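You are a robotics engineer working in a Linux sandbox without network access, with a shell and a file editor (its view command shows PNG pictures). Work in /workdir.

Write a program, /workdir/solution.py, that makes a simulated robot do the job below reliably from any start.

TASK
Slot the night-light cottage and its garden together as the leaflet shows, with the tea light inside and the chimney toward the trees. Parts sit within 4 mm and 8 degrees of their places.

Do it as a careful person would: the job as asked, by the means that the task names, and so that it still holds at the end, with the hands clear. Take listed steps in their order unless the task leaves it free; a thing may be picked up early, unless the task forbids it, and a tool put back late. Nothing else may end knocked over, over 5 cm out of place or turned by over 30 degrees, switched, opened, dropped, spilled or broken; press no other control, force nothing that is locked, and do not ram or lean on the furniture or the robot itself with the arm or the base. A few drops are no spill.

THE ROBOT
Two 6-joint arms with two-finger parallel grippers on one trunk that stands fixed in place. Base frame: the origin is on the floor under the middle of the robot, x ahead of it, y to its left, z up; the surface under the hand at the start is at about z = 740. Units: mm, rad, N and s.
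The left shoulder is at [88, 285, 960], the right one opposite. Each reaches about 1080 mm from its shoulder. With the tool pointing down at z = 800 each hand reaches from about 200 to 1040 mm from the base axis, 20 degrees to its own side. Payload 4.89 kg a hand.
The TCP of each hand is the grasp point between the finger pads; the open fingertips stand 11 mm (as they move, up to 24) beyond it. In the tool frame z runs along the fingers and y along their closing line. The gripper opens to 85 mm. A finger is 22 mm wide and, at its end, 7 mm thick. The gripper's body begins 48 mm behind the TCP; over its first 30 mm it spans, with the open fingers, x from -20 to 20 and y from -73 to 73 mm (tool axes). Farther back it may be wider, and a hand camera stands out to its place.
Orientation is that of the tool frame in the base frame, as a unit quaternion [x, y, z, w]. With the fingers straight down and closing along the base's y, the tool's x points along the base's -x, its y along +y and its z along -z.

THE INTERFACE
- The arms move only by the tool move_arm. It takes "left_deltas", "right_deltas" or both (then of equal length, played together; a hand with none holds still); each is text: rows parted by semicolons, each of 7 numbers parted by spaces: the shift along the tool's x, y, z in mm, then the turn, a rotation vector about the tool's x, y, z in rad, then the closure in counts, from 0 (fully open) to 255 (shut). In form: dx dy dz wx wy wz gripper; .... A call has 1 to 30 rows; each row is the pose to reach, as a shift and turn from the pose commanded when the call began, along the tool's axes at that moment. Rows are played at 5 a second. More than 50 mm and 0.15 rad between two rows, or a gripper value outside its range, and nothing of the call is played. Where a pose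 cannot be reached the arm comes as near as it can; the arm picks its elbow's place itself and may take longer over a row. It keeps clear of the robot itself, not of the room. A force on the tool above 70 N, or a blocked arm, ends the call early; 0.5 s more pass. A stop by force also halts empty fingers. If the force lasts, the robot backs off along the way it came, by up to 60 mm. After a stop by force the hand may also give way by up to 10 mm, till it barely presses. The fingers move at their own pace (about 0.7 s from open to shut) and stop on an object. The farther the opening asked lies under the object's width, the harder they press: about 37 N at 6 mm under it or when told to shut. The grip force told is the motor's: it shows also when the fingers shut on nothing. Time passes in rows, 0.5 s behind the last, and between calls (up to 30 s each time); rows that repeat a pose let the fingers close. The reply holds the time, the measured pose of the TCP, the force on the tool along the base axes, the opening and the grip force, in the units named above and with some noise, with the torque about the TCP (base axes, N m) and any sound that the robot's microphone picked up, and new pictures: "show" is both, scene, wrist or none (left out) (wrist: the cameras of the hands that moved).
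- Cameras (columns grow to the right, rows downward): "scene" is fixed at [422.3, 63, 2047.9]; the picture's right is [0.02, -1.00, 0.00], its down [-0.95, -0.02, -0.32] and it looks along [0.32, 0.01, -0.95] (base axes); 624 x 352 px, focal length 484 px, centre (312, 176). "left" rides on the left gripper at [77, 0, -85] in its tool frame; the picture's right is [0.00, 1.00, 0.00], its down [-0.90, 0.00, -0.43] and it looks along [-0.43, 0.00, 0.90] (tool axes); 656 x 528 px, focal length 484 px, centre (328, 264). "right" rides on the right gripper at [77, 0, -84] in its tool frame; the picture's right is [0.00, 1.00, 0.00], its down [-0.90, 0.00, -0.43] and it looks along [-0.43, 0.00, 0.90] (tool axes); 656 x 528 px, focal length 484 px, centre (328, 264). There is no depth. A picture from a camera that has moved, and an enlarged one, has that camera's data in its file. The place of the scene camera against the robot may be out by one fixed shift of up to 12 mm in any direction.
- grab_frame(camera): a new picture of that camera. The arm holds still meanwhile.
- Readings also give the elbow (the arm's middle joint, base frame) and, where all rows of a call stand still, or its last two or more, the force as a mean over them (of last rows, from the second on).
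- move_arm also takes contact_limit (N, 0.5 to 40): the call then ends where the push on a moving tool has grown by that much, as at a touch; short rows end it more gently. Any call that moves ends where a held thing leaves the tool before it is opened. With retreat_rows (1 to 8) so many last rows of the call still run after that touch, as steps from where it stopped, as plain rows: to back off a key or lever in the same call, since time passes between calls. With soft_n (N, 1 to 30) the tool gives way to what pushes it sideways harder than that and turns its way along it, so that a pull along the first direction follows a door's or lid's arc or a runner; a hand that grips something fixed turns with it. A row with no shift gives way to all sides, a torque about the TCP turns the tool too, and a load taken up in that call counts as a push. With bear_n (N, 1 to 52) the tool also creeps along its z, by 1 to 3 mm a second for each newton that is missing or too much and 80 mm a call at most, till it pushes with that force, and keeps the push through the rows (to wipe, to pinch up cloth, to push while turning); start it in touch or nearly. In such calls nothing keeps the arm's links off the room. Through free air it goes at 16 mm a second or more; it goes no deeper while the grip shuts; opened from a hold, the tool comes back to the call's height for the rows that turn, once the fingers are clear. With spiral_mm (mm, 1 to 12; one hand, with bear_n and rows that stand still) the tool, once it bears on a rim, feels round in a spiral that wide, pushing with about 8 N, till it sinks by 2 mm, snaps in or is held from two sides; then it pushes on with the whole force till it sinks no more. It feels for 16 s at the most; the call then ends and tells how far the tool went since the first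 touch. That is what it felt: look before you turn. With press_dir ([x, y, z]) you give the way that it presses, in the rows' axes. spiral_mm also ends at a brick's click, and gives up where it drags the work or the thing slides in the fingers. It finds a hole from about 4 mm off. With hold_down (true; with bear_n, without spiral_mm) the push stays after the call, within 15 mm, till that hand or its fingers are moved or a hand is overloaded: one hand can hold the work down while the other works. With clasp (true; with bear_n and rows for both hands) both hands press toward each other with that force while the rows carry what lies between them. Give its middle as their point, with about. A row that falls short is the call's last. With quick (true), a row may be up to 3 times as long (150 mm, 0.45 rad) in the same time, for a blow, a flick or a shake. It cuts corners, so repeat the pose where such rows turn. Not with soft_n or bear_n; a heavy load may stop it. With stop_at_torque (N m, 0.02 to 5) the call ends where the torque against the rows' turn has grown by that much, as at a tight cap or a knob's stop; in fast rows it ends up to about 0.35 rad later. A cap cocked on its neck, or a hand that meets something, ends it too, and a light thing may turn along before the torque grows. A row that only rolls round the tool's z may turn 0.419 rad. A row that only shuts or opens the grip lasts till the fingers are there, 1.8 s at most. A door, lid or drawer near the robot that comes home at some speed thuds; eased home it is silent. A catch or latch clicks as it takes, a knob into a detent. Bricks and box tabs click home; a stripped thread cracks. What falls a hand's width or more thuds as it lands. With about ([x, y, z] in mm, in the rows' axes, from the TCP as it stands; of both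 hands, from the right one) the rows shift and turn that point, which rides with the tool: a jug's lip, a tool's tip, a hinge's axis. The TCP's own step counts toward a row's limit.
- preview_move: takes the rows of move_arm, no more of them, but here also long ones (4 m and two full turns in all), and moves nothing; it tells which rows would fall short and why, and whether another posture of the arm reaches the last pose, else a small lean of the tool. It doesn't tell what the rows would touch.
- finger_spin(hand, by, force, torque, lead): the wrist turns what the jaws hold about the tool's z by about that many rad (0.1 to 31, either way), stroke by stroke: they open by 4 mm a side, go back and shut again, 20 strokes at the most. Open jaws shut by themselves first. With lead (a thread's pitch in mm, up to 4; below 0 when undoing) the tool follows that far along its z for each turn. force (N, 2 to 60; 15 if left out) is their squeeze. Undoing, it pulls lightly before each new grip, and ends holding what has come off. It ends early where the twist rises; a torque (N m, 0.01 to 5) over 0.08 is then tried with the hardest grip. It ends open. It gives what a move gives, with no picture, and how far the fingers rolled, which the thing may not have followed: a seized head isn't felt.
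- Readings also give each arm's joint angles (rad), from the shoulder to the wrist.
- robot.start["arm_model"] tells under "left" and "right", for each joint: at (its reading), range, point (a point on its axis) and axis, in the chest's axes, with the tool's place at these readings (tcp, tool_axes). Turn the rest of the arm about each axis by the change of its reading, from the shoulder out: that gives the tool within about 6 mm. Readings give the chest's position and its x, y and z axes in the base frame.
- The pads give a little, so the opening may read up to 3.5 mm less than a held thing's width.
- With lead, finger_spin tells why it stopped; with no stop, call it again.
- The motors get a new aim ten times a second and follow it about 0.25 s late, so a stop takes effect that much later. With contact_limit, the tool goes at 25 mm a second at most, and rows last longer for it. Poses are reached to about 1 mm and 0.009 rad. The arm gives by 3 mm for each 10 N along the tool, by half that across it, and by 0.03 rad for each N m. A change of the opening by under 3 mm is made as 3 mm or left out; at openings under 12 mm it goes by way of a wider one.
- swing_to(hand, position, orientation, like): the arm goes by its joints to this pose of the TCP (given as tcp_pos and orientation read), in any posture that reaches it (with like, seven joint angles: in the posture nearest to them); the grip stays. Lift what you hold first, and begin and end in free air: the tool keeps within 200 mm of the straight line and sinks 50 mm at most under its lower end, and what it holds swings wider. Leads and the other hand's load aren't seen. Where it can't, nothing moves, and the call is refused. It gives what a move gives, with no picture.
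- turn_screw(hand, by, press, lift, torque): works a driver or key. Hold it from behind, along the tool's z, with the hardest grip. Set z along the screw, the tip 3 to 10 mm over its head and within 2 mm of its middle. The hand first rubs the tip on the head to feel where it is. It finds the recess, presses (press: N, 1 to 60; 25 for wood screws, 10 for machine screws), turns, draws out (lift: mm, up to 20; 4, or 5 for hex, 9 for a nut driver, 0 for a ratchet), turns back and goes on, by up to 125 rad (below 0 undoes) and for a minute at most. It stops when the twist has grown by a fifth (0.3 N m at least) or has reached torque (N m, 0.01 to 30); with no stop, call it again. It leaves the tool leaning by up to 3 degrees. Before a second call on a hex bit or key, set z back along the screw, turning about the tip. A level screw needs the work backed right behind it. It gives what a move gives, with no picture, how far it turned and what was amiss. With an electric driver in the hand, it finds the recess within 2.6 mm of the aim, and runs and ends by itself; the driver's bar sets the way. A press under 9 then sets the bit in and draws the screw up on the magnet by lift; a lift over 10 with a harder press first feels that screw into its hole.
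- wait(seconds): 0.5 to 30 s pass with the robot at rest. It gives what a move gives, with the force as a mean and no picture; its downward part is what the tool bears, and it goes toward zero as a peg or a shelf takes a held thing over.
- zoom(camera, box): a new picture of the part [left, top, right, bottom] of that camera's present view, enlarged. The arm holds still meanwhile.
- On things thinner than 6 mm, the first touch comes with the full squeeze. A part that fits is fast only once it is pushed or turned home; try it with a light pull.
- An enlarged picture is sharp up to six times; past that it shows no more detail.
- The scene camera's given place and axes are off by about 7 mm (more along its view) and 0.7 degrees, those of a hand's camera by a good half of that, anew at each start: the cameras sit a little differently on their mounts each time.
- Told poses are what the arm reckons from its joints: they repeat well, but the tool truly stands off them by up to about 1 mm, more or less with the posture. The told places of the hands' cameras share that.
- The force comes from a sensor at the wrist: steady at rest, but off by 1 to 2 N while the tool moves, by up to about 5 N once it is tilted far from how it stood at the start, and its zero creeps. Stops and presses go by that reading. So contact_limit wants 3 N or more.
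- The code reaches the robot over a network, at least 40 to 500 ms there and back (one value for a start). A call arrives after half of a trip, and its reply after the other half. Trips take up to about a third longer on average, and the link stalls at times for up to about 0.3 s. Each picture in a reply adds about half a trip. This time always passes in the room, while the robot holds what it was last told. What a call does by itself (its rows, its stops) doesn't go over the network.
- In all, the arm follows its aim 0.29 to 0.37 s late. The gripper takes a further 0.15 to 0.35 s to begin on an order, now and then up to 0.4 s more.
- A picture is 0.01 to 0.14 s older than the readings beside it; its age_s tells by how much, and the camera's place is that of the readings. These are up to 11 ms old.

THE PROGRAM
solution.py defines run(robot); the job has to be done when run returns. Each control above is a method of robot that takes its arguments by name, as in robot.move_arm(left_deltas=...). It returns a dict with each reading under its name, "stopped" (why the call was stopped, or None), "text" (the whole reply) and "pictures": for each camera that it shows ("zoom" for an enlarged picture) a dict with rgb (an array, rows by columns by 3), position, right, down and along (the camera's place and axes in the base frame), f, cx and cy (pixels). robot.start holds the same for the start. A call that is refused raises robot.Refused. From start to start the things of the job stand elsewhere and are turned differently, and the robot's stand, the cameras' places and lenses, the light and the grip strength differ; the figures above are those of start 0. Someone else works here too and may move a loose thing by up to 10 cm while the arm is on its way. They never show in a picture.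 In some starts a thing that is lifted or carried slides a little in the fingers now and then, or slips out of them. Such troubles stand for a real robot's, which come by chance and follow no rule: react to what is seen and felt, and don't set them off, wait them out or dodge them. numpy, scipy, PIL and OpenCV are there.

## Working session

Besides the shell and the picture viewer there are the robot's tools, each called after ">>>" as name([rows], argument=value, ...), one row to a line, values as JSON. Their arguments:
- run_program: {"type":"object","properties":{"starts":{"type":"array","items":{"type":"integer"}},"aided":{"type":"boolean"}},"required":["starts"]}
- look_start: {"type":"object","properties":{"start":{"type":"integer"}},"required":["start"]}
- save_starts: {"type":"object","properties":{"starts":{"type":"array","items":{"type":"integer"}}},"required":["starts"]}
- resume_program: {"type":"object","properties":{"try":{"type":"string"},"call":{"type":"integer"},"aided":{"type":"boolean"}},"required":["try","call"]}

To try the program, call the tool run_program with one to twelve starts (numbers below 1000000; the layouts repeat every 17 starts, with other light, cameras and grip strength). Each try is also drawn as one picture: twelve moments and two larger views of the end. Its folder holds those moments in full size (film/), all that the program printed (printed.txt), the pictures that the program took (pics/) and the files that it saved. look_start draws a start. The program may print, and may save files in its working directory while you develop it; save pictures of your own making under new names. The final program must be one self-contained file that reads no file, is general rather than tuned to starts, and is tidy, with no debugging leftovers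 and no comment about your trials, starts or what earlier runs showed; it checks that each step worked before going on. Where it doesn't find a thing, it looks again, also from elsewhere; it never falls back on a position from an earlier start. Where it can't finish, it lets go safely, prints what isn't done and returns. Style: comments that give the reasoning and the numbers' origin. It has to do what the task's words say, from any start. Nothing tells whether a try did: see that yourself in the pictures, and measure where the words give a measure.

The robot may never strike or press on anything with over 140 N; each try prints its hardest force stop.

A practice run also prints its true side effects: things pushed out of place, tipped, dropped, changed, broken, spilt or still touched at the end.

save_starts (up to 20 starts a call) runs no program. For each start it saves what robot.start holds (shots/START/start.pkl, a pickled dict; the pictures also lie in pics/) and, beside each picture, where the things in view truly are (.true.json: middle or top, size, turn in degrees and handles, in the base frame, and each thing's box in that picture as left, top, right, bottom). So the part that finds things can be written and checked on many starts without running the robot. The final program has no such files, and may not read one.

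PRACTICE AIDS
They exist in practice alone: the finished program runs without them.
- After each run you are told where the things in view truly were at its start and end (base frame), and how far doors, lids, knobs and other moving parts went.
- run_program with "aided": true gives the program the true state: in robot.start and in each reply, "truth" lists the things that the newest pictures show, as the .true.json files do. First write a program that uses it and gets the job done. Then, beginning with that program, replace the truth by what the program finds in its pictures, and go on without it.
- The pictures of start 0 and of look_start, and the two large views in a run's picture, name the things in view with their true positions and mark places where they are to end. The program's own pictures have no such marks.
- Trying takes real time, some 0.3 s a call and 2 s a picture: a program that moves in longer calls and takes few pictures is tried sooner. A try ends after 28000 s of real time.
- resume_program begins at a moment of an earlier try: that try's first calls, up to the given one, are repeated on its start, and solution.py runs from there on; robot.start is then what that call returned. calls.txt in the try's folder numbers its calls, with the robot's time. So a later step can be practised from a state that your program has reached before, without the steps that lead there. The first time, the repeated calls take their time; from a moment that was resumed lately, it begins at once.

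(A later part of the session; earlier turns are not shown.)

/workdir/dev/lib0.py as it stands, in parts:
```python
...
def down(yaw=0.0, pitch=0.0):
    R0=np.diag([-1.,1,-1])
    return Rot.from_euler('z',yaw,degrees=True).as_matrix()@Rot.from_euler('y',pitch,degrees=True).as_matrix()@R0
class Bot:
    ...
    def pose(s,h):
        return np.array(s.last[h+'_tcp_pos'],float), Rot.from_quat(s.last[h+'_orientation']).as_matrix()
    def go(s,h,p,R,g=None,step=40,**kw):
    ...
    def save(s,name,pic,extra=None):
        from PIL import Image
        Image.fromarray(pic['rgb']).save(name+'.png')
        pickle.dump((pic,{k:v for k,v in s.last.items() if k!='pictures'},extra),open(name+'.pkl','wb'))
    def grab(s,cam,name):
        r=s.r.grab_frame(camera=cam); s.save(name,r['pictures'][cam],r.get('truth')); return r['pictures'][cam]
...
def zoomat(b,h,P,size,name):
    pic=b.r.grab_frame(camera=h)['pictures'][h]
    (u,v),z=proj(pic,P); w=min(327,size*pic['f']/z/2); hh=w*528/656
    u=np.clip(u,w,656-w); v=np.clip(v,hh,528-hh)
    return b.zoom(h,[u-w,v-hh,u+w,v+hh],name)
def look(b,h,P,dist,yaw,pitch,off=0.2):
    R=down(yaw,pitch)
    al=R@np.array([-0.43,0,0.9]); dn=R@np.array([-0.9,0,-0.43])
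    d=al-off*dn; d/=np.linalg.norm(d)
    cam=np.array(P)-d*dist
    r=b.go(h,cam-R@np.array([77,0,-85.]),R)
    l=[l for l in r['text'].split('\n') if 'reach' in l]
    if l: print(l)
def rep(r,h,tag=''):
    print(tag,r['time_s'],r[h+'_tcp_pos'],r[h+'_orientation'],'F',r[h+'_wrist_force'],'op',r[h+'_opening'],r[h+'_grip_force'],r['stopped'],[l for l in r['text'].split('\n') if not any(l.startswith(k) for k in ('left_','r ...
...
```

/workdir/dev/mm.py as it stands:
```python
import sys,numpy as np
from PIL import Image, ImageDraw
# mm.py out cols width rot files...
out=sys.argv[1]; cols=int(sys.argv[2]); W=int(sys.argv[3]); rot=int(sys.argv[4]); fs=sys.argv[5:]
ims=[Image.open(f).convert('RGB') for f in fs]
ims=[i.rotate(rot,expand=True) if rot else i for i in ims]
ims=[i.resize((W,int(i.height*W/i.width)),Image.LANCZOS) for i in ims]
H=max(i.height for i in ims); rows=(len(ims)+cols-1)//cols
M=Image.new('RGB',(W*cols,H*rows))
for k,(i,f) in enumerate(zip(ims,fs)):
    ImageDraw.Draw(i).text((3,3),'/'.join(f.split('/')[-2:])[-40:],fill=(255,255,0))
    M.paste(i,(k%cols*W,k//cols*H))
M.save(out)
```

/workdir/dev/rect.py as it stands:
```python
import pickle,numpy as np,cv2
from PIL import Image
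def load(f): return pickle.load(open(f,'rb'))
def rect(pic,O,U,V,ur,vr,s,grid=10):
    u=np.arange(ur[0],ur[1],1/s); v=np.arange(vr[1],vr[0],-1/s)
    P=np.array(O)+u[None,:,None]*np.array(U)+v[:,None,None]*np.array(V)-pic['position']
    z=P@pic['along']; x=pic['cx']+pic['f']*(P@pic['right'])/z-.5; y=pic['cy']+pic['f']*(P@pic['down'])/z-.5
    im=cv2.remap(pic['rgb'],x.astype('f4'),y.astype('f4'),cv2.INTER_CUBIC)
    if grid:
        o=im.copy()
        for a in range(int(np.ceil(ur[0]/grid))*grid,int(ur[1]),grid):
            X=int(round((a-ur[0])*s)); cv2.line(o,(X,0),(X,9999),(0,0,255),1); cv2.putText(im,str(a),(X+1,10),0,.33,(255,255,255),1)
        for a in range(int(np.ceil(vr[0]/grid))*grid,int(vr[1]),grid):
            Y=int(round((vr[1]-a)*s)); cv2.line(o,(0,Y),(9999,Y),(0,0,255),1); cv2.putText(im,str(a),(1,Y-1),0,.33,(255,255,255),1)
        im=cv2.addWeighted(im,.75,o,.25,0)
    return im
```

```bash
cd /workdir/dev
python3 - <<'E'
from rect import *
np.set_printoptions(precision=1,suppress=True,linewidth=220)
for n,W,seed in [('door',112,(-30,-45)),('window',112,(-30,-45)),('gable',80,(-20,-60)),('gcrown',50,(10,-70)),('tstem',42,(0,-45)),('tcrown',42,(10,-55)),('fence',60,(0,-35))]:
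    h='left' if W>70 else 'right'
    pic,rd,_=load(f'../runs/006_start5/{n}.pkl'); O=np.array(rd[h+'_tcp_pos'])+[0,-2.5 if h=='left' else 2.5,0]
    S=10; r=rect(pic,O,[1,0,0],[0,0,1],(-70,70),(-105,10),S,0); f=cv2.GaussianBlur(r,(0,0),1.5).astype(float)+3
    R,G,B=f[...,0],f[...,1],f[...,2]
    if n in('door','window'): m=(R>120)&(G/R>.8)
    elif n=='gable': m=(R/G>1.2)&(B/G>.85)
    elif n=='gcrown': m=(G/R>1.12)&(G/B>1.4)
    elif n[0]=='t': m=(G/R>1.4)
    else:
        c=f[450,700]; m=(np.abs(np.log(R/B)-np.log(c[0]/c[2]))<.07)&(np.abs(np.log(G/c[1]))<.45)
    m=cv2.morphologyEx(m.astype('u1'),cv2.MORPH_OPEN,np.ones((5,5)))
    cs,_=cv2.findContours(m,cv2.RETR_EXTERNAL,cv2.CHAIN_APPROX_NONE); c=max(cs,key=cv2.contourArea)
    P=cv2.approxPolyDP(c,4,True)[:,0].astype(float); x0,x1=c[:,0,0].min(),c[:,0,0].max()+1; y1=c[:,0,1].max()+1
    k=W/(x1-x0); print(n,'scale',round(k*S,3),' '.join('(%.1f,%.1f)'%((p[0]+.5-(x0+x1)/2)*k,(y1-p[1]-.5)*k) for p in P))
E
python3 - <<'E'
import sys; sys.path.insert(0,'/workdir/dev')
from rect import *
ims=[]
for n,h,dy,ur,vr,s in [('roof','left',-2.5,(-75,75),(-80,5),5),('roof2','left',-62,(-60,60),(-80,5),5),('fence','right',2.5,(-40,40),(-50,-3),9),('toad','right',0,(-25,25),(-50,-3),9)]:
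    pic,rd,_=load(f'../runs/006_start5/{n}.pkl'); O=np.array(rd[h+'_tcp_pos'])+[0,dy,0]
    ims.append(rect(pic,O,[1,0,0],[0,0,1],ur,vr,s,10))
M=np.zeros((850,1350,3),'u1'); M[:425,:750]=ims[0]; M[:425,750:]=ims[1]; M[425:848,:720]=ims[2][:423]; M[425:848,750:1200]=ims[3][:423]
Image.fromarray(M).save('a.png')
E
```

```text
door scale 2.363 (-55.6,150.6) (-55.6,24.9) (-13.8,24.2) (-13.4,6.0) (-9.3,0.8) (33.0,0.4) (36.7,4.8) (36.7,23.7) (50.0,24.7) (50.2,88.0) (55.9,102.0) (54.2,101.5) (51.9,103.4) (45.0,119.0) (45.0,149.9) (-17.6,150.6) (-22.8,142.1) (-22.6,88.7) (-24.0,87.5) (-34.1,87.5) (-34.6,143.1) (-40.1,150.9)
window scale 1.046 (-55.9,66.4) (-55.6,10.8) (-30.4,10.7) (-30.1,2.4) (-28.3,0.2) (27.8,0.1) (29.8,1.9) (30.1,10.5) (55.9,10.9) (55.5,66.7) (48.7,66.6) (46.6,63.4) (46.5,38.8) (46.0,38.5) (41.0,39.0) (41.0,63.0) (38.8,66.5) (14.7,66.2) (14.5,64.9) (15.3,63.9) (17.8,62.7) (19.1,62.9) (20.1,61.4) (19.8,60.0) (18.9,59.9) (18.0,57.9) (18.4,56.2) (17.9,54.7) (18.4,54.0) (17.5,51.5) (24.1,50.8) (23.9,42.8) (18.3,42.2) (19.0,41.3) (23.9,40.9) (24.1,32.9) (17.4,32.6) (16.9,33.1) (16.7,40.4) (17.3,42.1) (16.6,42.6) (16.7,43.7) (15.6,43.3) (15.4,44.9) (16.7,44.2) (16.8,46.3) (12.3,45.0) (9.4,47.6) (7.8,45.8) (7.3,42.4) (1.7,42.3) (0.4,42.8) (0.3,46.3) (-0.4,47.0) (-1.2,42.4) (-7.5,42.8) (-8.1,49.2) (-10.0,51.5) (-10.8,53.8) (-10.7,66.4) (-11.2,66.7) (-39.0,66.7) (-41.3,63.1) (-41.2,39.4) (-41.7,38.8) (-46.3,38.8) (-46.5,63.3) (-48.8,66.8)
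gable scale 1.036 (-39.5,49.6) (-39.9,1.1) (-39.4,0.3) (-32.8,0.5) (-30.4,4.1) (-29.8,12.9) (-30.1,27.9) (-28.9,28.3) (-25.3,27.9) (-24.8,4.1) (-22.5,0.6) (8.7,0.9) (9.1,1.7) (10.1,0.8) (10.2,1.4) (11.8,1.8) (12.2,1.0) (15.7,1.1) (16.1,2.1) (17.0,1.6) (16.0,0.9) (17.4,0.9) (17.0,1.6) (18.3,0.9) (19.5,1.6) (20.1,1.1) (20.4,1.7) (20.1,2.5) (18.4,3.4) (17.2,2.1) (17.0,3.6) (18.1,3.8) (20.7,3.1) (21.2,1.9) (23.3,1.8) (23.3,2.6) (22.4,2.4) (22.1,3.3) (24.5,4.1) (24.5,5.6) (23.6,4.6) (23.2,5.6) (24.6,6.7) (24.5,8.8) (23.9,8.9) (24.5,9.4) (24.4,10.8) (23.8,11.8) (22.3,10.5) (23.0,12.8) (22.0,12.7) (21.9,13.2) (24.1,13.6) (25.1,13.1) (24.3,14.4) (25.0,14.5) (25.1,28.0) (30.2,28.1) (30.3,19.6) (29.7,18.1) (30.3,16.1) (30.6,3.8) (32.9,0.6) (39.3,0.7) (39.3,11.0) (39.9,12.2) (39.8,49.0) (23.3,63.2) (22.8,62.6) (24.3,61.2) (23.8,60.7) (23.3,61.1) (22.5,59.0) (23.5,58.5) (21.6,58.4) (22.1,56.9) (23.0,56.6) (22.1,56.7) (22.5,54.2) (21.4,54.8) (21.3,53.9) (23.3,53.6) (23.9,52.8) (23.5,51.7) (21.8,51.5) (21.8,50.9) (22.5,51.5) (23.4,50.5) (23.8,48.4) (23.4,47.5) (22.8,47.7) (23.0,46.9) (23.9,47.0) (24.0,45.2) (24.8,45.1) (24.1,45.0) (24.5,44.2) (23.8,43.3) (24.9,43.5) (24.8,42.1) (26.1,42.6) (26.6,41.9) (24.9,41.6) (25.9,40.9) (25.4,39.5) (24.8,41.0) (24.2,40.4) (23.7,40.9) (23.0,39.8) (23.2,38.8) (22.4,38.5) (20.6,39.2) (19.7,38.5) (17.5,38.6) (17.7,40.1) (16.6,40.5) (16.5,41.5) (16.0,40.9) (15.5,41.5) (15.3,40.7) (14.8,42.4) (13.8,41.6) (13.9,43.0) (12.6,43.0) (12.0,44.9) (10.3,44.4) (10.0,45.5) (8.0,44.9) (8.1,45.8) (5.4,46.2) (5.3,46.7) (4.1,45.5) (1.9,45.2) (1.9,45.8) (3.1,46.0) (2.5,46.5) (3.6,47.9) (2.7,47.7) (1.0,48.9) (0.5,46.9) (-1.1,48.2) (-0.8,49.4) (-4.7,50.2) (-7.5,54.4) (-8.9,58.1) (-8.1,59.1) (-10.3,62.1) (-10.7,73.1) (-13.4,71.5)
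gcrown scale 1.01 (9.0,63.4) (-2.5,62.6) (-8.7,63.3) (-12.0,51.0) (-13.4,47.7) (-14.7,40.8) (-24.8,2.9) (-24.8,0.2) (-4.9,0.5) (-3.4,2.8) (-3.0,4.8) (-3.2,31.2) (-2.5,32.3) (2.6,32.4) (3.4,31.4) (3.5,3.2) (5.3,0.6) (24.9,0.5) (24.9,2.9) (19.1,24.5) (17.7,31.9)
tstem scale 1.007 (11.3,47.6) (8.5,43.9) (6.2,43.1) (3.3,43.1) (3.1,33.5) (2.6,32.5) (-2.4,32.5) (-3.0,33.0) (-3.5,43.1) (-8.5,43.2) (-11.9,45.3) (-20.6,15.0) (-20.9,11.0) (-11.1,10.7) (-10.8,2.1) (-9.4,0.2) (9.4,0.3) (10.8,2.0) (11.0,10.7) (20.9,11.1) (20.0,17.5)
tcrown scale 1.012 (9.4,43.1) (6.2,41.7) (-9.7,42.1) (-20.9,2.8) (-20.8,0.2) (-5.2,0.3) (-3.1,4.0) (-3.2,22.4) (-2.5,23.1) (2.3,23.1) (3.2,22.4) (3.2,3.5) (5.2,0.3) (20.8,0.2) (20.8,3.0) (16.9,18.0)
fence scale 1.29 (29.9,56.3) (15.2,57.4) (14.3,53.1) (13.9,54.3) (12.8,54.6) (12.8,53.1) (11.7,53.4) (8.1,49.5) (8.1,44.6) (6.8,44.2) (6.7,39.2) (8.1,39.0) (7.7,28.8) (3.9,29.1) (3.7,34.9) (-5.4,34.1) (-5.8,28.8) (-9.8,29.1) (-10.1,34.0) (-19.1,34.5) (-19.0,29.1) (-19.7,26.6) (-18.2,17.4) (-16.9,14.4) (-14.7,12.5) (-15.2,11.2) (-13.5,8.1) (-16.0,7.5) (-15.0,6.5) (-15.9,5.7) (-17.7,5.6) (-17.7,5.0) (-16.1,5.1) (-15.5,4.3) (-16.1,2.8) (-28.1,2.5) (-29.9,0.2) (-9.2,0.1) (-8.9,6.9) (-8.3,7.4) (15.9,7.8) (18.1,10.5) (18.2,16.8) (21.5,17.5) (25.5,15.9) (26.1,21.1) (19.1,21.5) (19.5,26.5) (21.3,26.4) (21.8,28.1) (17.9,28.6) (17.3,29.5) (18.1,30.3) (20.9,30.4) (20.9,38.0) (17.9,38.5) (17.7,39.4) (21.5,39.8) (22.5,39.0) (22.8,35.4) (24.1,39.2) (23.6,41.0) (24.4,41.1) (23.1,42.5) (24.0,42.3) (24.0,43.0) (23.0,42.9) (22.7,45.0) (21.2,44.1) (17.7,44.5) (17.0,49.5) (15.9,51.2) (16.8,51.7) (21.5,51.0) (25.4,55.4) (29.5,52.2)
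```

View /workdir/dev/a.png

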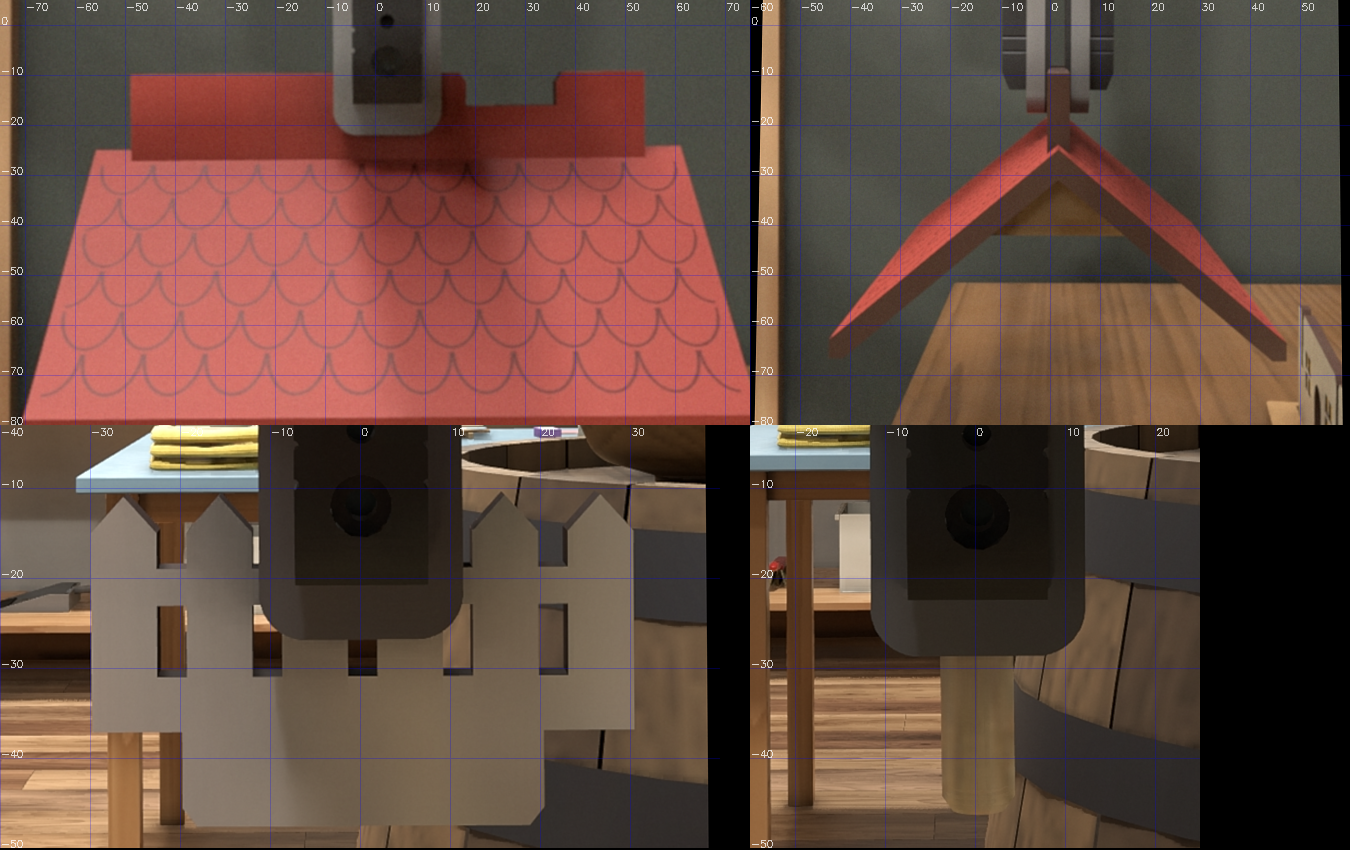

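```bash
cd /workdir/dev
python3 - <<'E'
from rect import *
from scipy.spatial.transform import Rotation as Rot
np.set_printoptions(precision=2,suppress=True,linewidth=220)
for h in ['left','right']:
    for i in range(8):
        p,rd,_=load(f'../runs/005_start5/cal_{h}{i}.pkl'); R=Rot.from_quat(rd[h+'_orientation']).as_matrix()
        C=np.c_[p['right'],p['down'],p['along']]; a=np.radians(25.5)
        N=np.array([[0,1,0],[-np.cos(a),0,-np.sin(a)],[-np.sin(a),0,np.cos(a)]]).T
        Rt=C@N.T
        print(h,i,Rt.T@(p['position']-rd[h+'_tcp_pos']),np.degrees(Rot.from_matrix(R.T@Rt).as_rotvec()))
E
cd ..; cat dev/lib0.py > solution.py; cat >> solution.py <<'E'
def run(robot):
    b=Bot(robot)
    h='right'
    for n,P,s in (('light',[946,1,757],70),('chim',[944,-51,762],70),('toad',[885,-23,757],60)):
        b.go(h,[700,-100,950],down(0))
        for k,(yaw,pitch,d) in enumerate(((30,-48,240),(25,-10,220))):
            look(b,h,P,d,yaw,pitch,0.1); zoomat(b,h,P,s,f'{n}{k}')
    b.go(h,[700,-200,980],down(0))
    look(b,h,[870,-310,754],300,0,0,0.25); b.grab(h,'rackR')
    look(b,h,[740,-270,754],300,0,10,0.25); b.grab(h,'board')
    b.go(h,[700,-300,980],down(0))
    look(b,'left',[880,210,754],300,0,0,0.25); b.grab('left','rackL')
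    look(b,'left',[880,210,754],300,-80,10,0.25); b.grab('left','rackL2')
    b.go('left',[700,300,1000],down(0))
    look(b,'left',[1100,50,850],560,-20,-40,0.1); b.grab('left','leaf')
    b.go('left',[700,300,1000],down(0))
    # small moves
    b.go(h,[760,-80,850],down(80)); rep(b.last,h)
    T=np.array([760,-80,830.]); R=down(80)
    for rnd in range(3):
        T=T+[[3,0,-5],[-1,1,0],[0.4,-0.4,0]][rnd]; print('target',T)
        for i in range(3):
            b.go(h,T,R); p=b.r.grab_frame(camera=h)['pictures'][h]
            C=np.c_[p['right'],p['down'],p['along']]; a=np.radians(25.5)
            N=np.array([[0,1,0],[-np.cos(a),0,-np.sin(a)],[-np.sin(a),0,np.cos(a)]]).T
            print('  ',np.round(b.pose(h)[0]-T,1),np.round(np.degrees(Rot.from_matrix(R.T@C@N.T).as_rotvec()),2),np.round(np.degrees(Rot.from_matrix(R.T@b.pose(h)[1]).as_rotvec()),2))
    for sgn in (1,-1):
        for i in range(8):
            b.last=robot.move_arm(right_deltas=f'0 {0.25*sgn} 0 0 0 0 0'); print(np.round(R.T@(b.pose(h)[0]-T),1),end='')
        print()
    # press and drag the base
    R=down(0); b.go(h,[720,-70,800],R,60)
    rep(b.go(h,[720,-70,760],R,step=10,contact_limit=4),h,'touch')
    rows=';'.join(f'{-2*k} {3*k} 0 0 0 {0.02*k} 60' for k in range(1,16))
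    b.last=robot.move_arm(right_deltas=rows,bear_n=8); rep(b.last,h,'drag')
    b.go(h,b.pose(h)[0]+[0,0,100],b.pose(h)[1])
E
```

```text
left 0 [ 77.12   0.65 -84.41] [-0.12 -0.07 -0.02]
left 1 [ 77.74  -0.17 -84.48] [ 0.    0.03 -0.02]
left 2 [ 76.9   -0.7  -84.27] [ 0.01  0.1  -0.05]
left 3 [ 77.54  -0.43 -83.97] [-0.04  0.1  -0.04]
left 4 [ 77.37   0.22 -84.9 ] [-0.01 -0.01  0.02]
left 5 [ 76.64   0.73 -84.61] [-0.02 -0.12  0.01]
left 6 [ 76.33   0.22 -84.36] [ 0.13 -0.06  0.  ]
left 7 [ 76.55   0.62 -84.62] [ 0.04 -0.09  0.09]
right 0 [ 76.15  -0.15 -82.17] [ 0.    0.02 -0.01]
right 1 [ 75.93  -0.1  -82.47] [-0.09  0.05 -0.07]
right 2 [ 75.95   0.02 -82.1 ] [ 0.04  0.06 -0.09]
right 3 [ 75.62   0.1  -82.08] [-0.06  0.08  0.  ]
right 4 [ 76.8   -0.41 -82.43] [-0.04 -0.01  0.04]
right 5 [ 76.29  -0.16 -82.37] [ 0.06 -0.07 -0.07]
right 6 [ 76.46   0.01 -82.3 ] [-0.03 -0.02  0.04]
right 7 [ 76.17  -0.43 -82.32] [-0.07 -0.02 -0.04]
```

>>> run_program(starts=[5])

```text
start 5: the program ran to its end; ended at 109 s after 74 calls; force stops 0; side effects: none; picture: runs/007_start5/film.png
truly, at the start (base frame, mm): cottage garden base middle [730.0, -45.0, 748.0], turned -92.0 degrees; battery tea light middle [946.0, 1.0, 757.0], turned 115.0 degrees; cottage door wall middle [823.0, 217.0, 778.0], turned -98.0 degrees; cottage window wall middle [862.0, 212.0, 778.0], turned -98.0 degrees; pink cottage gable middle [902.0, 206.0, 786.0], turned -98.0 degrees; pink cottage gable middle [942.0, 201.0, 786.0], turned -98.0 degrees; red cottage roof middle [700.0, 155.0, 771.0], turned -9.0 degrees; grey chimney middle [944.0, -51.0, 762.0], turned -150.0 degrees; green tree stem middle [938.0, -270.0, 781.0], turned -91.0 degrees; green tree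 crown middle [936.0, -354.0, 789.0], turned -91.0 degrees; teal tree stem middle [896.0, -354.0, 772.0], turned -91.0 degrees; teal tree crown middle [898.0, -270.0, 779.0], turned -91.0 degrees; white picket fence middle [818.0, -265.0, 762.0], turned -91.0 degrees; white picket fence middle [816.0, -355.0, 762.0], turned -91.0 degrees; white picket fence middle [857.0, -311.0, 762.0], turned -91.0 degrees; red toadstool middle [885.0, -23.0, 757.0], turned -136.0 degrees
truly, at the end (base frame, mm): cottage garden base middle [741.0, -35.0, 748.0], turned -96.0 degrees; battery tea light middle [946.0, 1.0, 757.0], turned 115.0 degrees; cottage door wall middle [823.0, 217.0, 778.0], turned -98.0 degrees; cottage window wall middle [862.0, 212.0, 778.0], turned -98.0 degrees; pink cottage gable middle [902.0, 206.0, 786.0], turned -98.0 degrees; pink cottage gable middle [942.0, 201.0, 786.0], turned -98.0 degrees; red cottage roof middle [700.0, 155.0, 771.0], turned -9.0 degrees; grey chimney middle [944.0, -51.0, 762.0], turned -150.0 degrees; green tree stem middle [938.0, -270.0, 781.0], turned -91.0 degrees; green tree crown middle [936.0, -354.0, 789.0], turned -91.0 degrees; teal tree stem middle [896.0, -354.0, 772.0], turned -91.0 degrees; teal tree crown middle [898.0, -270.0, 779.0], turned -91.0 degrees; white picket fence middle [818.0, -265.0, 762.0], turned -91.0 degrees; white picket fence middle [816.0, -355.0, 762.0], turned -91.0 degrees; white picket fence middle [857.0, -311.0, 762.0], turned -91.0 degrees; red toadstool middle [885.0, -23.0, 757.0], turned -136.0 degrees
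['right hand out of reach, approached as far as the arm can: row 5 (row 5: the arm is stretched; short by 4.0 mm and 0.017 rad)']
 59.7 [760.3, -79.4, 850.1] [-0.643, 0.766, -0.001, 0.001] F [-0.5, -0.3, 0.0] op 85.1 0.1 None []
target [763. -80. 825.]
   [-0.5  0.1  0.3] [ 0.25 -0.07  0.01] [ 0.16 -0.01 -0.02]
   [ 0.3 -0.7  0.7] [-0.47 -0.03  0.01] [-0.48  0.04 -0.02]
   [-0.4  0.2 -0.3] [ 0.25 -0.07  0.01] [ 0.16 -0.01 -0.02]
target [762. -79. 825.]
   [-0.1  0.  -0.4] [ 0.26 -0.08  0.  ] [ 0.16 -0.01 -0.02]
   [0.7 0.7 0.4] [ 0.25 -0.07  0.02] [ 0.16 -0.01 -0.02]
   [-0.6 -0.9 -0.3] [-0.3  -0.06  0.01] [-0.32  0.03 -0.02]
target [762.4 -79.4 825. ]
   [ 0.5  1.1 -0.1] [-0.3  -0.05  0.01] [-0.32  0.03 -0.02]
   [ 0.2 -0.7  0.1] [ 0.4  -0.09  0.03] [ 0.4  -0.12 -0.02]
   [-0.3  0.4 -0.2] [-0.16 -0.08  0.02] [-0.32  0.03 -0.02]
[-0.4  0.5 -0.1][-0.4  0.5 -0.1][0.4 1.  0. ][0.4 1.1 0.2][0.4 1.1 0.1][0.4 1.1 0.1][0.4 1.1 0.1][-0.1  2.1  0. ]
[-0.   2.   0.1][ 0.5  1.2 -0.2][ 0.5  1.2 -0.2][ 0.5  1.2 -0.2][ 0.5  1.2 -0.2][ 0.5  1.2 -0.2][-0.3  0.4  0.1][-0.4  0.4 -0.1]
touch 102.2 [719.8, -70.6, 773.7] [0.0, 1.0, 0.0, 0.001] F [-0.4, 0.0, 0.9] op 65.2 0.2 stopped in row 5 (right hand): the force on the tool changed by as much as was asked; the commanded pose now lies on the row's line, as far along as the tool got ["stopped in row 5 (right hand): the force on the tool changed by as much as was asked; the commanded pose now lies on the row's line, as far along as the tool got"]
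drag 107.0 [749.8, -24.7, 773.8] [0.148, 0.989, 0.0, 0.001] F [-0.5, -0.8, 5.6] op 65.2 0.6 None []
```

```bash
cd /workdir; R=runs/007_start5; python3 dev/mm.py dev/a.png 4 400 180 $R/light0.png $R/chim0.png $R/chim1.png $R/toad0.png $R/rackR.png $R/board.png $R/rackL2.png $R/leaf.png
cat dev/lib0.py > solution.py; cat >> solution.py <<'E'
def run(robot):
    b=Bot(robot)
    h='right'; R=down(80); T=np.array([760,-80,830.])
    b.go(h,T,R); q0=np.array(b.last['right_joint angles'])
    def pr(tag):
        print(tag,np.round(R.T@(b.pose(h)[0]-T),1),np.round(np.degrees(Rot.from_matrix(R.T@b.pose(h)[1]).as_rotvec()),1),np.round(1000*(np.array(b.last['right_joint angles'])-q0)).astype(int))
    for i in range(14):
        b.last=robot.move_arm(right_deltas='0 0.3 0 0 0 0 0'); pr('y%.1f'%(0.3*i+.3))
    b.last=robot.wait(seconds=3); pr('wait')
    b.last=robot.move_arm(right_deltas='0 -4.2 0 0 0 0 0'); pr('back')
    for i in range(3):
        b.last=robot.move_arm(right_deltas='0 0 -5 0 0 0 0'); b.last=robot.move_arm(right_deltas='0 0 5 0 0 0 0'); pr('updown')
    for i in range(8):
        b.last=robot.move_arm(right_deltas='0 0 1 0 0 0 0'); pr('z')
    for i in range(3):
        b.last=robot.move_arm(right_deltas='0 0 0.5 0 0 0 0',soft_n=2); pr('soft')
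    def base():
        t=[t for t in robot.grab_frame(camera='scene')['truth'] if 'base' in t['name']]; return t and (t[0]['centre'],t[0]['yaw'])
    for N,sg,g in ((20,1,60),(20,-1,0),(30,1,255)):
        b.go(h,[720,-60,830],down(0),g)
        b.go(h,[720,-60,760],down(0),step=10,contact_limit=4); print(base())
        rows=';'.join(['0 0 0 0 0 0 %d'%g]*4+[f'{-2*k*sg} 0 0 0 0 {0.02*k*sg} {g}' for k in range(1,16)])
        b.last=robot.move_arm(right_deltas=rows,bear_n=N); rep(b.last,h,'drag')
        b.go(h,b.pose(h)[0]+[0,0,60],b.pose(h)[1]); print(base())
E
```

```text
(no output)
```

View /workdir/dev/a.png

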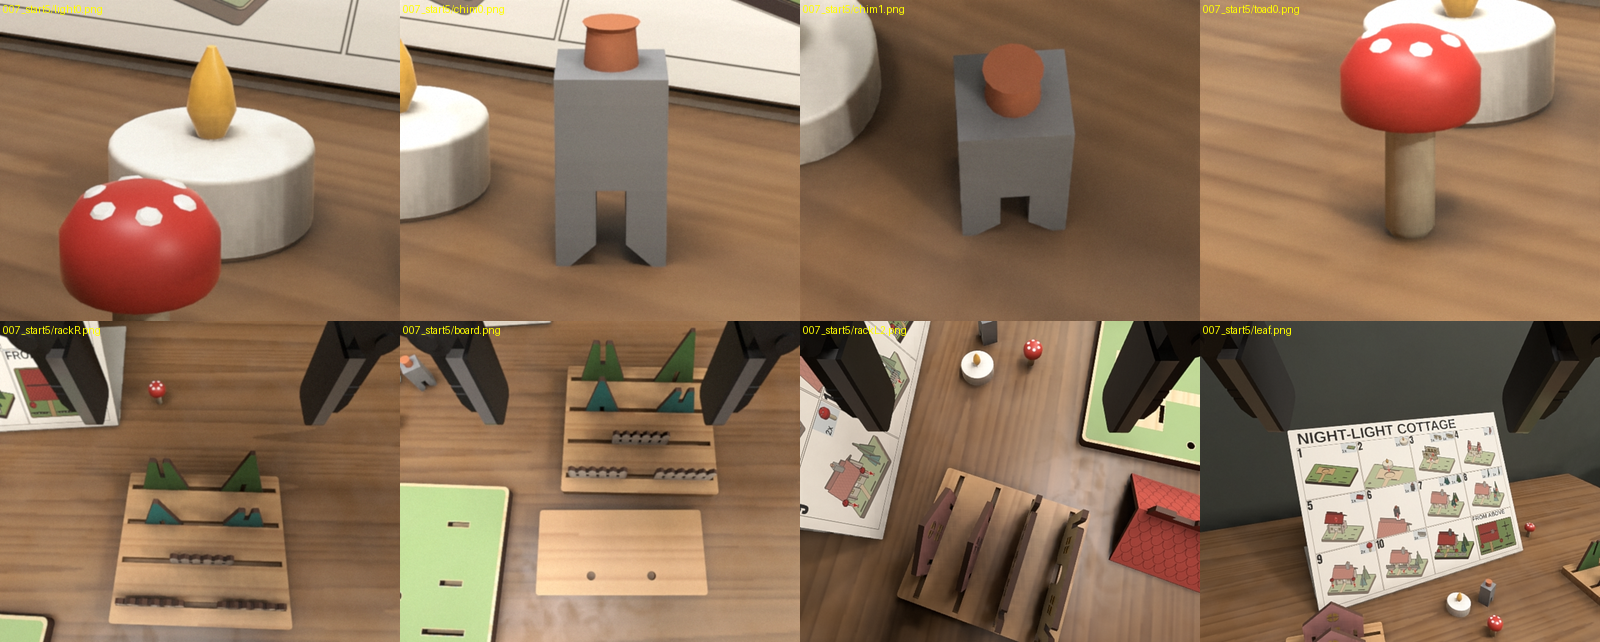

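>>> run_program(starts=[5], aided=true)

```text
start 5: the program ran to its end; ended at 85 s after 52 calls; force stops 0; side effects: none; picture: runs/008_start5/film.png
truly, at the start (base frame, mm): cottage garden base middle [730.0, -45.0, 748.0], turned -92.0 degrees; battery tea light middle [946.0, 1.0, 757.0], turned 115.0 degrees; cottage door wall middle [823.0, 217.0, 778.0], turned -98.0 degrees; cottage window wall middle [862.0, 212.0, 778.0], turned -98.0 degrees; pink cottage gable middle [902.0, 206.0, 786.0], turned -98.0 degrees; pink cottage gable middle [942.0, 201.0, 786.0], turned -98.0 degrees; red cottage roof middle [700.0, 155.0, 771.0], turned -9.0 degrees; grey chimney middle [944.0, -51.0, 762.0], turned -150.0 degrees; green tree stem middle [938.0, -270.0, 781.0], turned -91.0 degrees; green tree crown middle [936.0, -354.0, 789.0], turned -91.0 degrees; teal tree stem middle [896.0, -354.0, 772.0], turned -91.0 degrees; teal tree crown middle [898.0, -270.0, 779.0], turned -91.0 degrees; white picket fence middle [818.0, -265.0, 762.0], turned -91.0 degrees; white picket fence middle [816.0, -355.0, 762.0], turned -91.0 degrees; white picket fence middle [857.0, -311.0, 762.0], turned -91.0 degrees; red toadstool middle [885.0, -23.0, 757.0], turned -136.0 degrees
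truly, at the end (base frame, mm): cottage garden base middle [761.0, -39.0, 748.0], turned -97.0 degrees; battery tea light middle [946.0, 1.0, 757.0], turned 115.0 degrees; cottage door wall middle [823.0, 217.0, 778.0], turned -98.0 degrees; cottage window wall middle [862.0, 212.0, 778.0], turned -98.0 degrees; pink cottage gable middle [902.0, 206.0, 786.0], turned -98.0 degrees; pink cottage gable middle [942.0, 201.0, 786.0], turned -98.0 degrees; red cottage roof middle [700.0, 155.0, 771.0], turned -9.0 degrees; grey chimney middle [944.0, -51.0, 762.0], turned -150.0 degrees; green tree stem middle [938.0, -270.0, 781.0], turned -91.0 degrees; green tree crown middle [936.0, -354.0, 789.0], turned -91.0 degrees; teal tree stem middle [896.0, -354.0, 772.0], turned -91.0 degrees; teal tree crown middle [898.0, -270.0, 779.0], turned -91.0 degrees; white picket fence middle [818.0, -265.0, 762.0], turned -91.0 degrees; white picket fence middle [816.0, -355.0, 762.0], turned -91.0 degrees; white picket fence middle [857.0, -311.0, 762.0], turned -91.0 degrees; red toadstool middle [885.0, -23.0, 757.0], turned -136.0 degrees
y0.3 [ 0.1 -0.4  0.1] [ 0.1 -0.1  0.1] [ 0  0  0  0  1 -2  2]
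y0.6 [ 0.1 -0.4  0.1] [ 0.1 -0.1  0.1] [ 0  0  0  0  1 -2  2]
y0.9 [-0.3  0.4  0. ] [ 0.1 -0.1  0.1] [ 1  0  0  1  1 -2  4]
y1.2 [0.1 1.1 0. ] [ 0.1 -0.1  0.1] [ 1 -3  0  5  3 -2  4]
y1.5 [0.  1.2 0.1] [ 0.1 -0.1  0.1] [ 1 -3  0  5  3 -2  4]
y1.8 [0.1 1.2 0.1] [ 0.1 -0.1  0.1] [ 1 -3  0  5  3 -2  4]
y2.1 [-0.4  1.9  0. ] [ 0.1 -0.1  0.1] [ 3 -3  0  7  3 -2  4]
y2.4 [-0.3  1.9  0. ] [ 0.1 -0.1  0.1] [ 3 -3  0  7  3 -2  4]
y2.7 [0.5 2.5 0.1] [ 0.1 -0.1  0.1] [ 1 -5  0 10  5 -2  4]
y3.0 [0.5 2.6 0.1] [ 0.1 -0.1  0.1] [ 1 -5  0 10  5 -2  4]
y3.3 [-0.3  3.5  0.2] [ 0.1 -0.1  0.1] [ 3 -7  0 12  7 -2  5]
y3.6 [-0.3  3.4  0.2] [ 0.1 -0.1  0.1] [ 3 -7  0 12  7 -2  5]
y3.9 [-0.3  3.4  0.1] [ 0.1 -0.1  0.1] [ 3 -7  0 12  7 -2  5]
y4.2 [ 0.3  3.7 -0.1] [ 0.1 -0.1  0.1] [ 3 -8  0 15  8 -2  4]
wait [ 0.3  3.7 -0.1] [ 0.1 -0.1  0.1] [ 3 -8  0 15  8 -2  4]
back [ 0.2 -0.7 -0.2] [ 0.1 -0.1  0.1] [ 0  0  0 -2  0 -2  2]
updown [-0.1 -0.6 -0.1] [ 0.1 -0.1  0.1] [ 1  0  0 -2  0 -2  2]
updown [-0.  -0.6 -0.1] [ 0.1 -0.1  0.1] [ 1  0  0 -2  0 -2  2]
updown [ 0.  -0.5 -0.1] [ 0.1 -0.1  0.1] [ 1  0  0 -2  0 -2  2]
z [ 0.2 -0.5  0.7] [ 0.1 -0.1  0.1] [ 1  2  0  0  1 -2  2]
z [-0.  -0.7  1.8] [ 0.1 -0.1  0.1] [ 1  2  0  0  3 -2  2]
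z [ 0.1 -0.8  2.7] [ 0.1 -0.1  0.1] [ 1  4  0  1  5 -2  2]
z [-0.1 -0.5  3.5] [ 0.1 -0.1  0.1] [ 1  6  0  1  7 -2  2]
z [-0.1 -0.6  4.9] [ 0.1 -0.1  0.1] [ 1  6  0  1  8 -2  2]
z [-0.  -0.8  5.7] [ 0.1 -0.1  0.1] [ 1  7  0  3 10 -2  2]
z [ 0.1 -0.7  6.7] [ 0.1 -0.1  0.1] [ 1  9  0  3 12 -2  2]
z [ 0.1 -0.7  7.6] [ 0.1 -0.1  0.1] [ 1  9  0  5 14 -2  2]
soft [ 0.1 -0.5  8.8] [ 0.1 -0.1  0.1] [ 1 11  0  5 15 -2  2]
soft [ 0.1 -0.5  8.8] [ 0.1 -0.1  0.1] [ 1 11  0  5 15 -2  2]
soft [ 0.1 -0.7  9.5] [ 0.1 -0.1  0.1] [ 1 12  0  5 17 -2  2]
([730.0, -45.0, 748.0], -92.0)
drag 57.9 [748.8, -59.7, 773.1] [0.149, 0.989, -0.008, -0.001] F [-9.8, -1.1, 23.4] op 64.4 8.2 None []
([751.0, -43.0, 748.0], -97.0)
([751.0, -43.0, 748.0], -97.0)
drag 70.8 [694.8, -59.9, 764.7] [-0.146, 0.989, 0.0, 0.003] F [7.8, 1.2, 20.3] op 87.9 4.4 None []
([730.0, -37.0, 748.0], -91.0)
([730.0, -37.0, 748.0], -91.0)
drag 83.0 [750.3, -59.1, 780.1] [0.145, 0.989, 0.002, 0.0] F [-7.1, -1.1, 29.2] op 0.0 19.5 None []
([761.0, -39.0, 748.0], -97.0)
```

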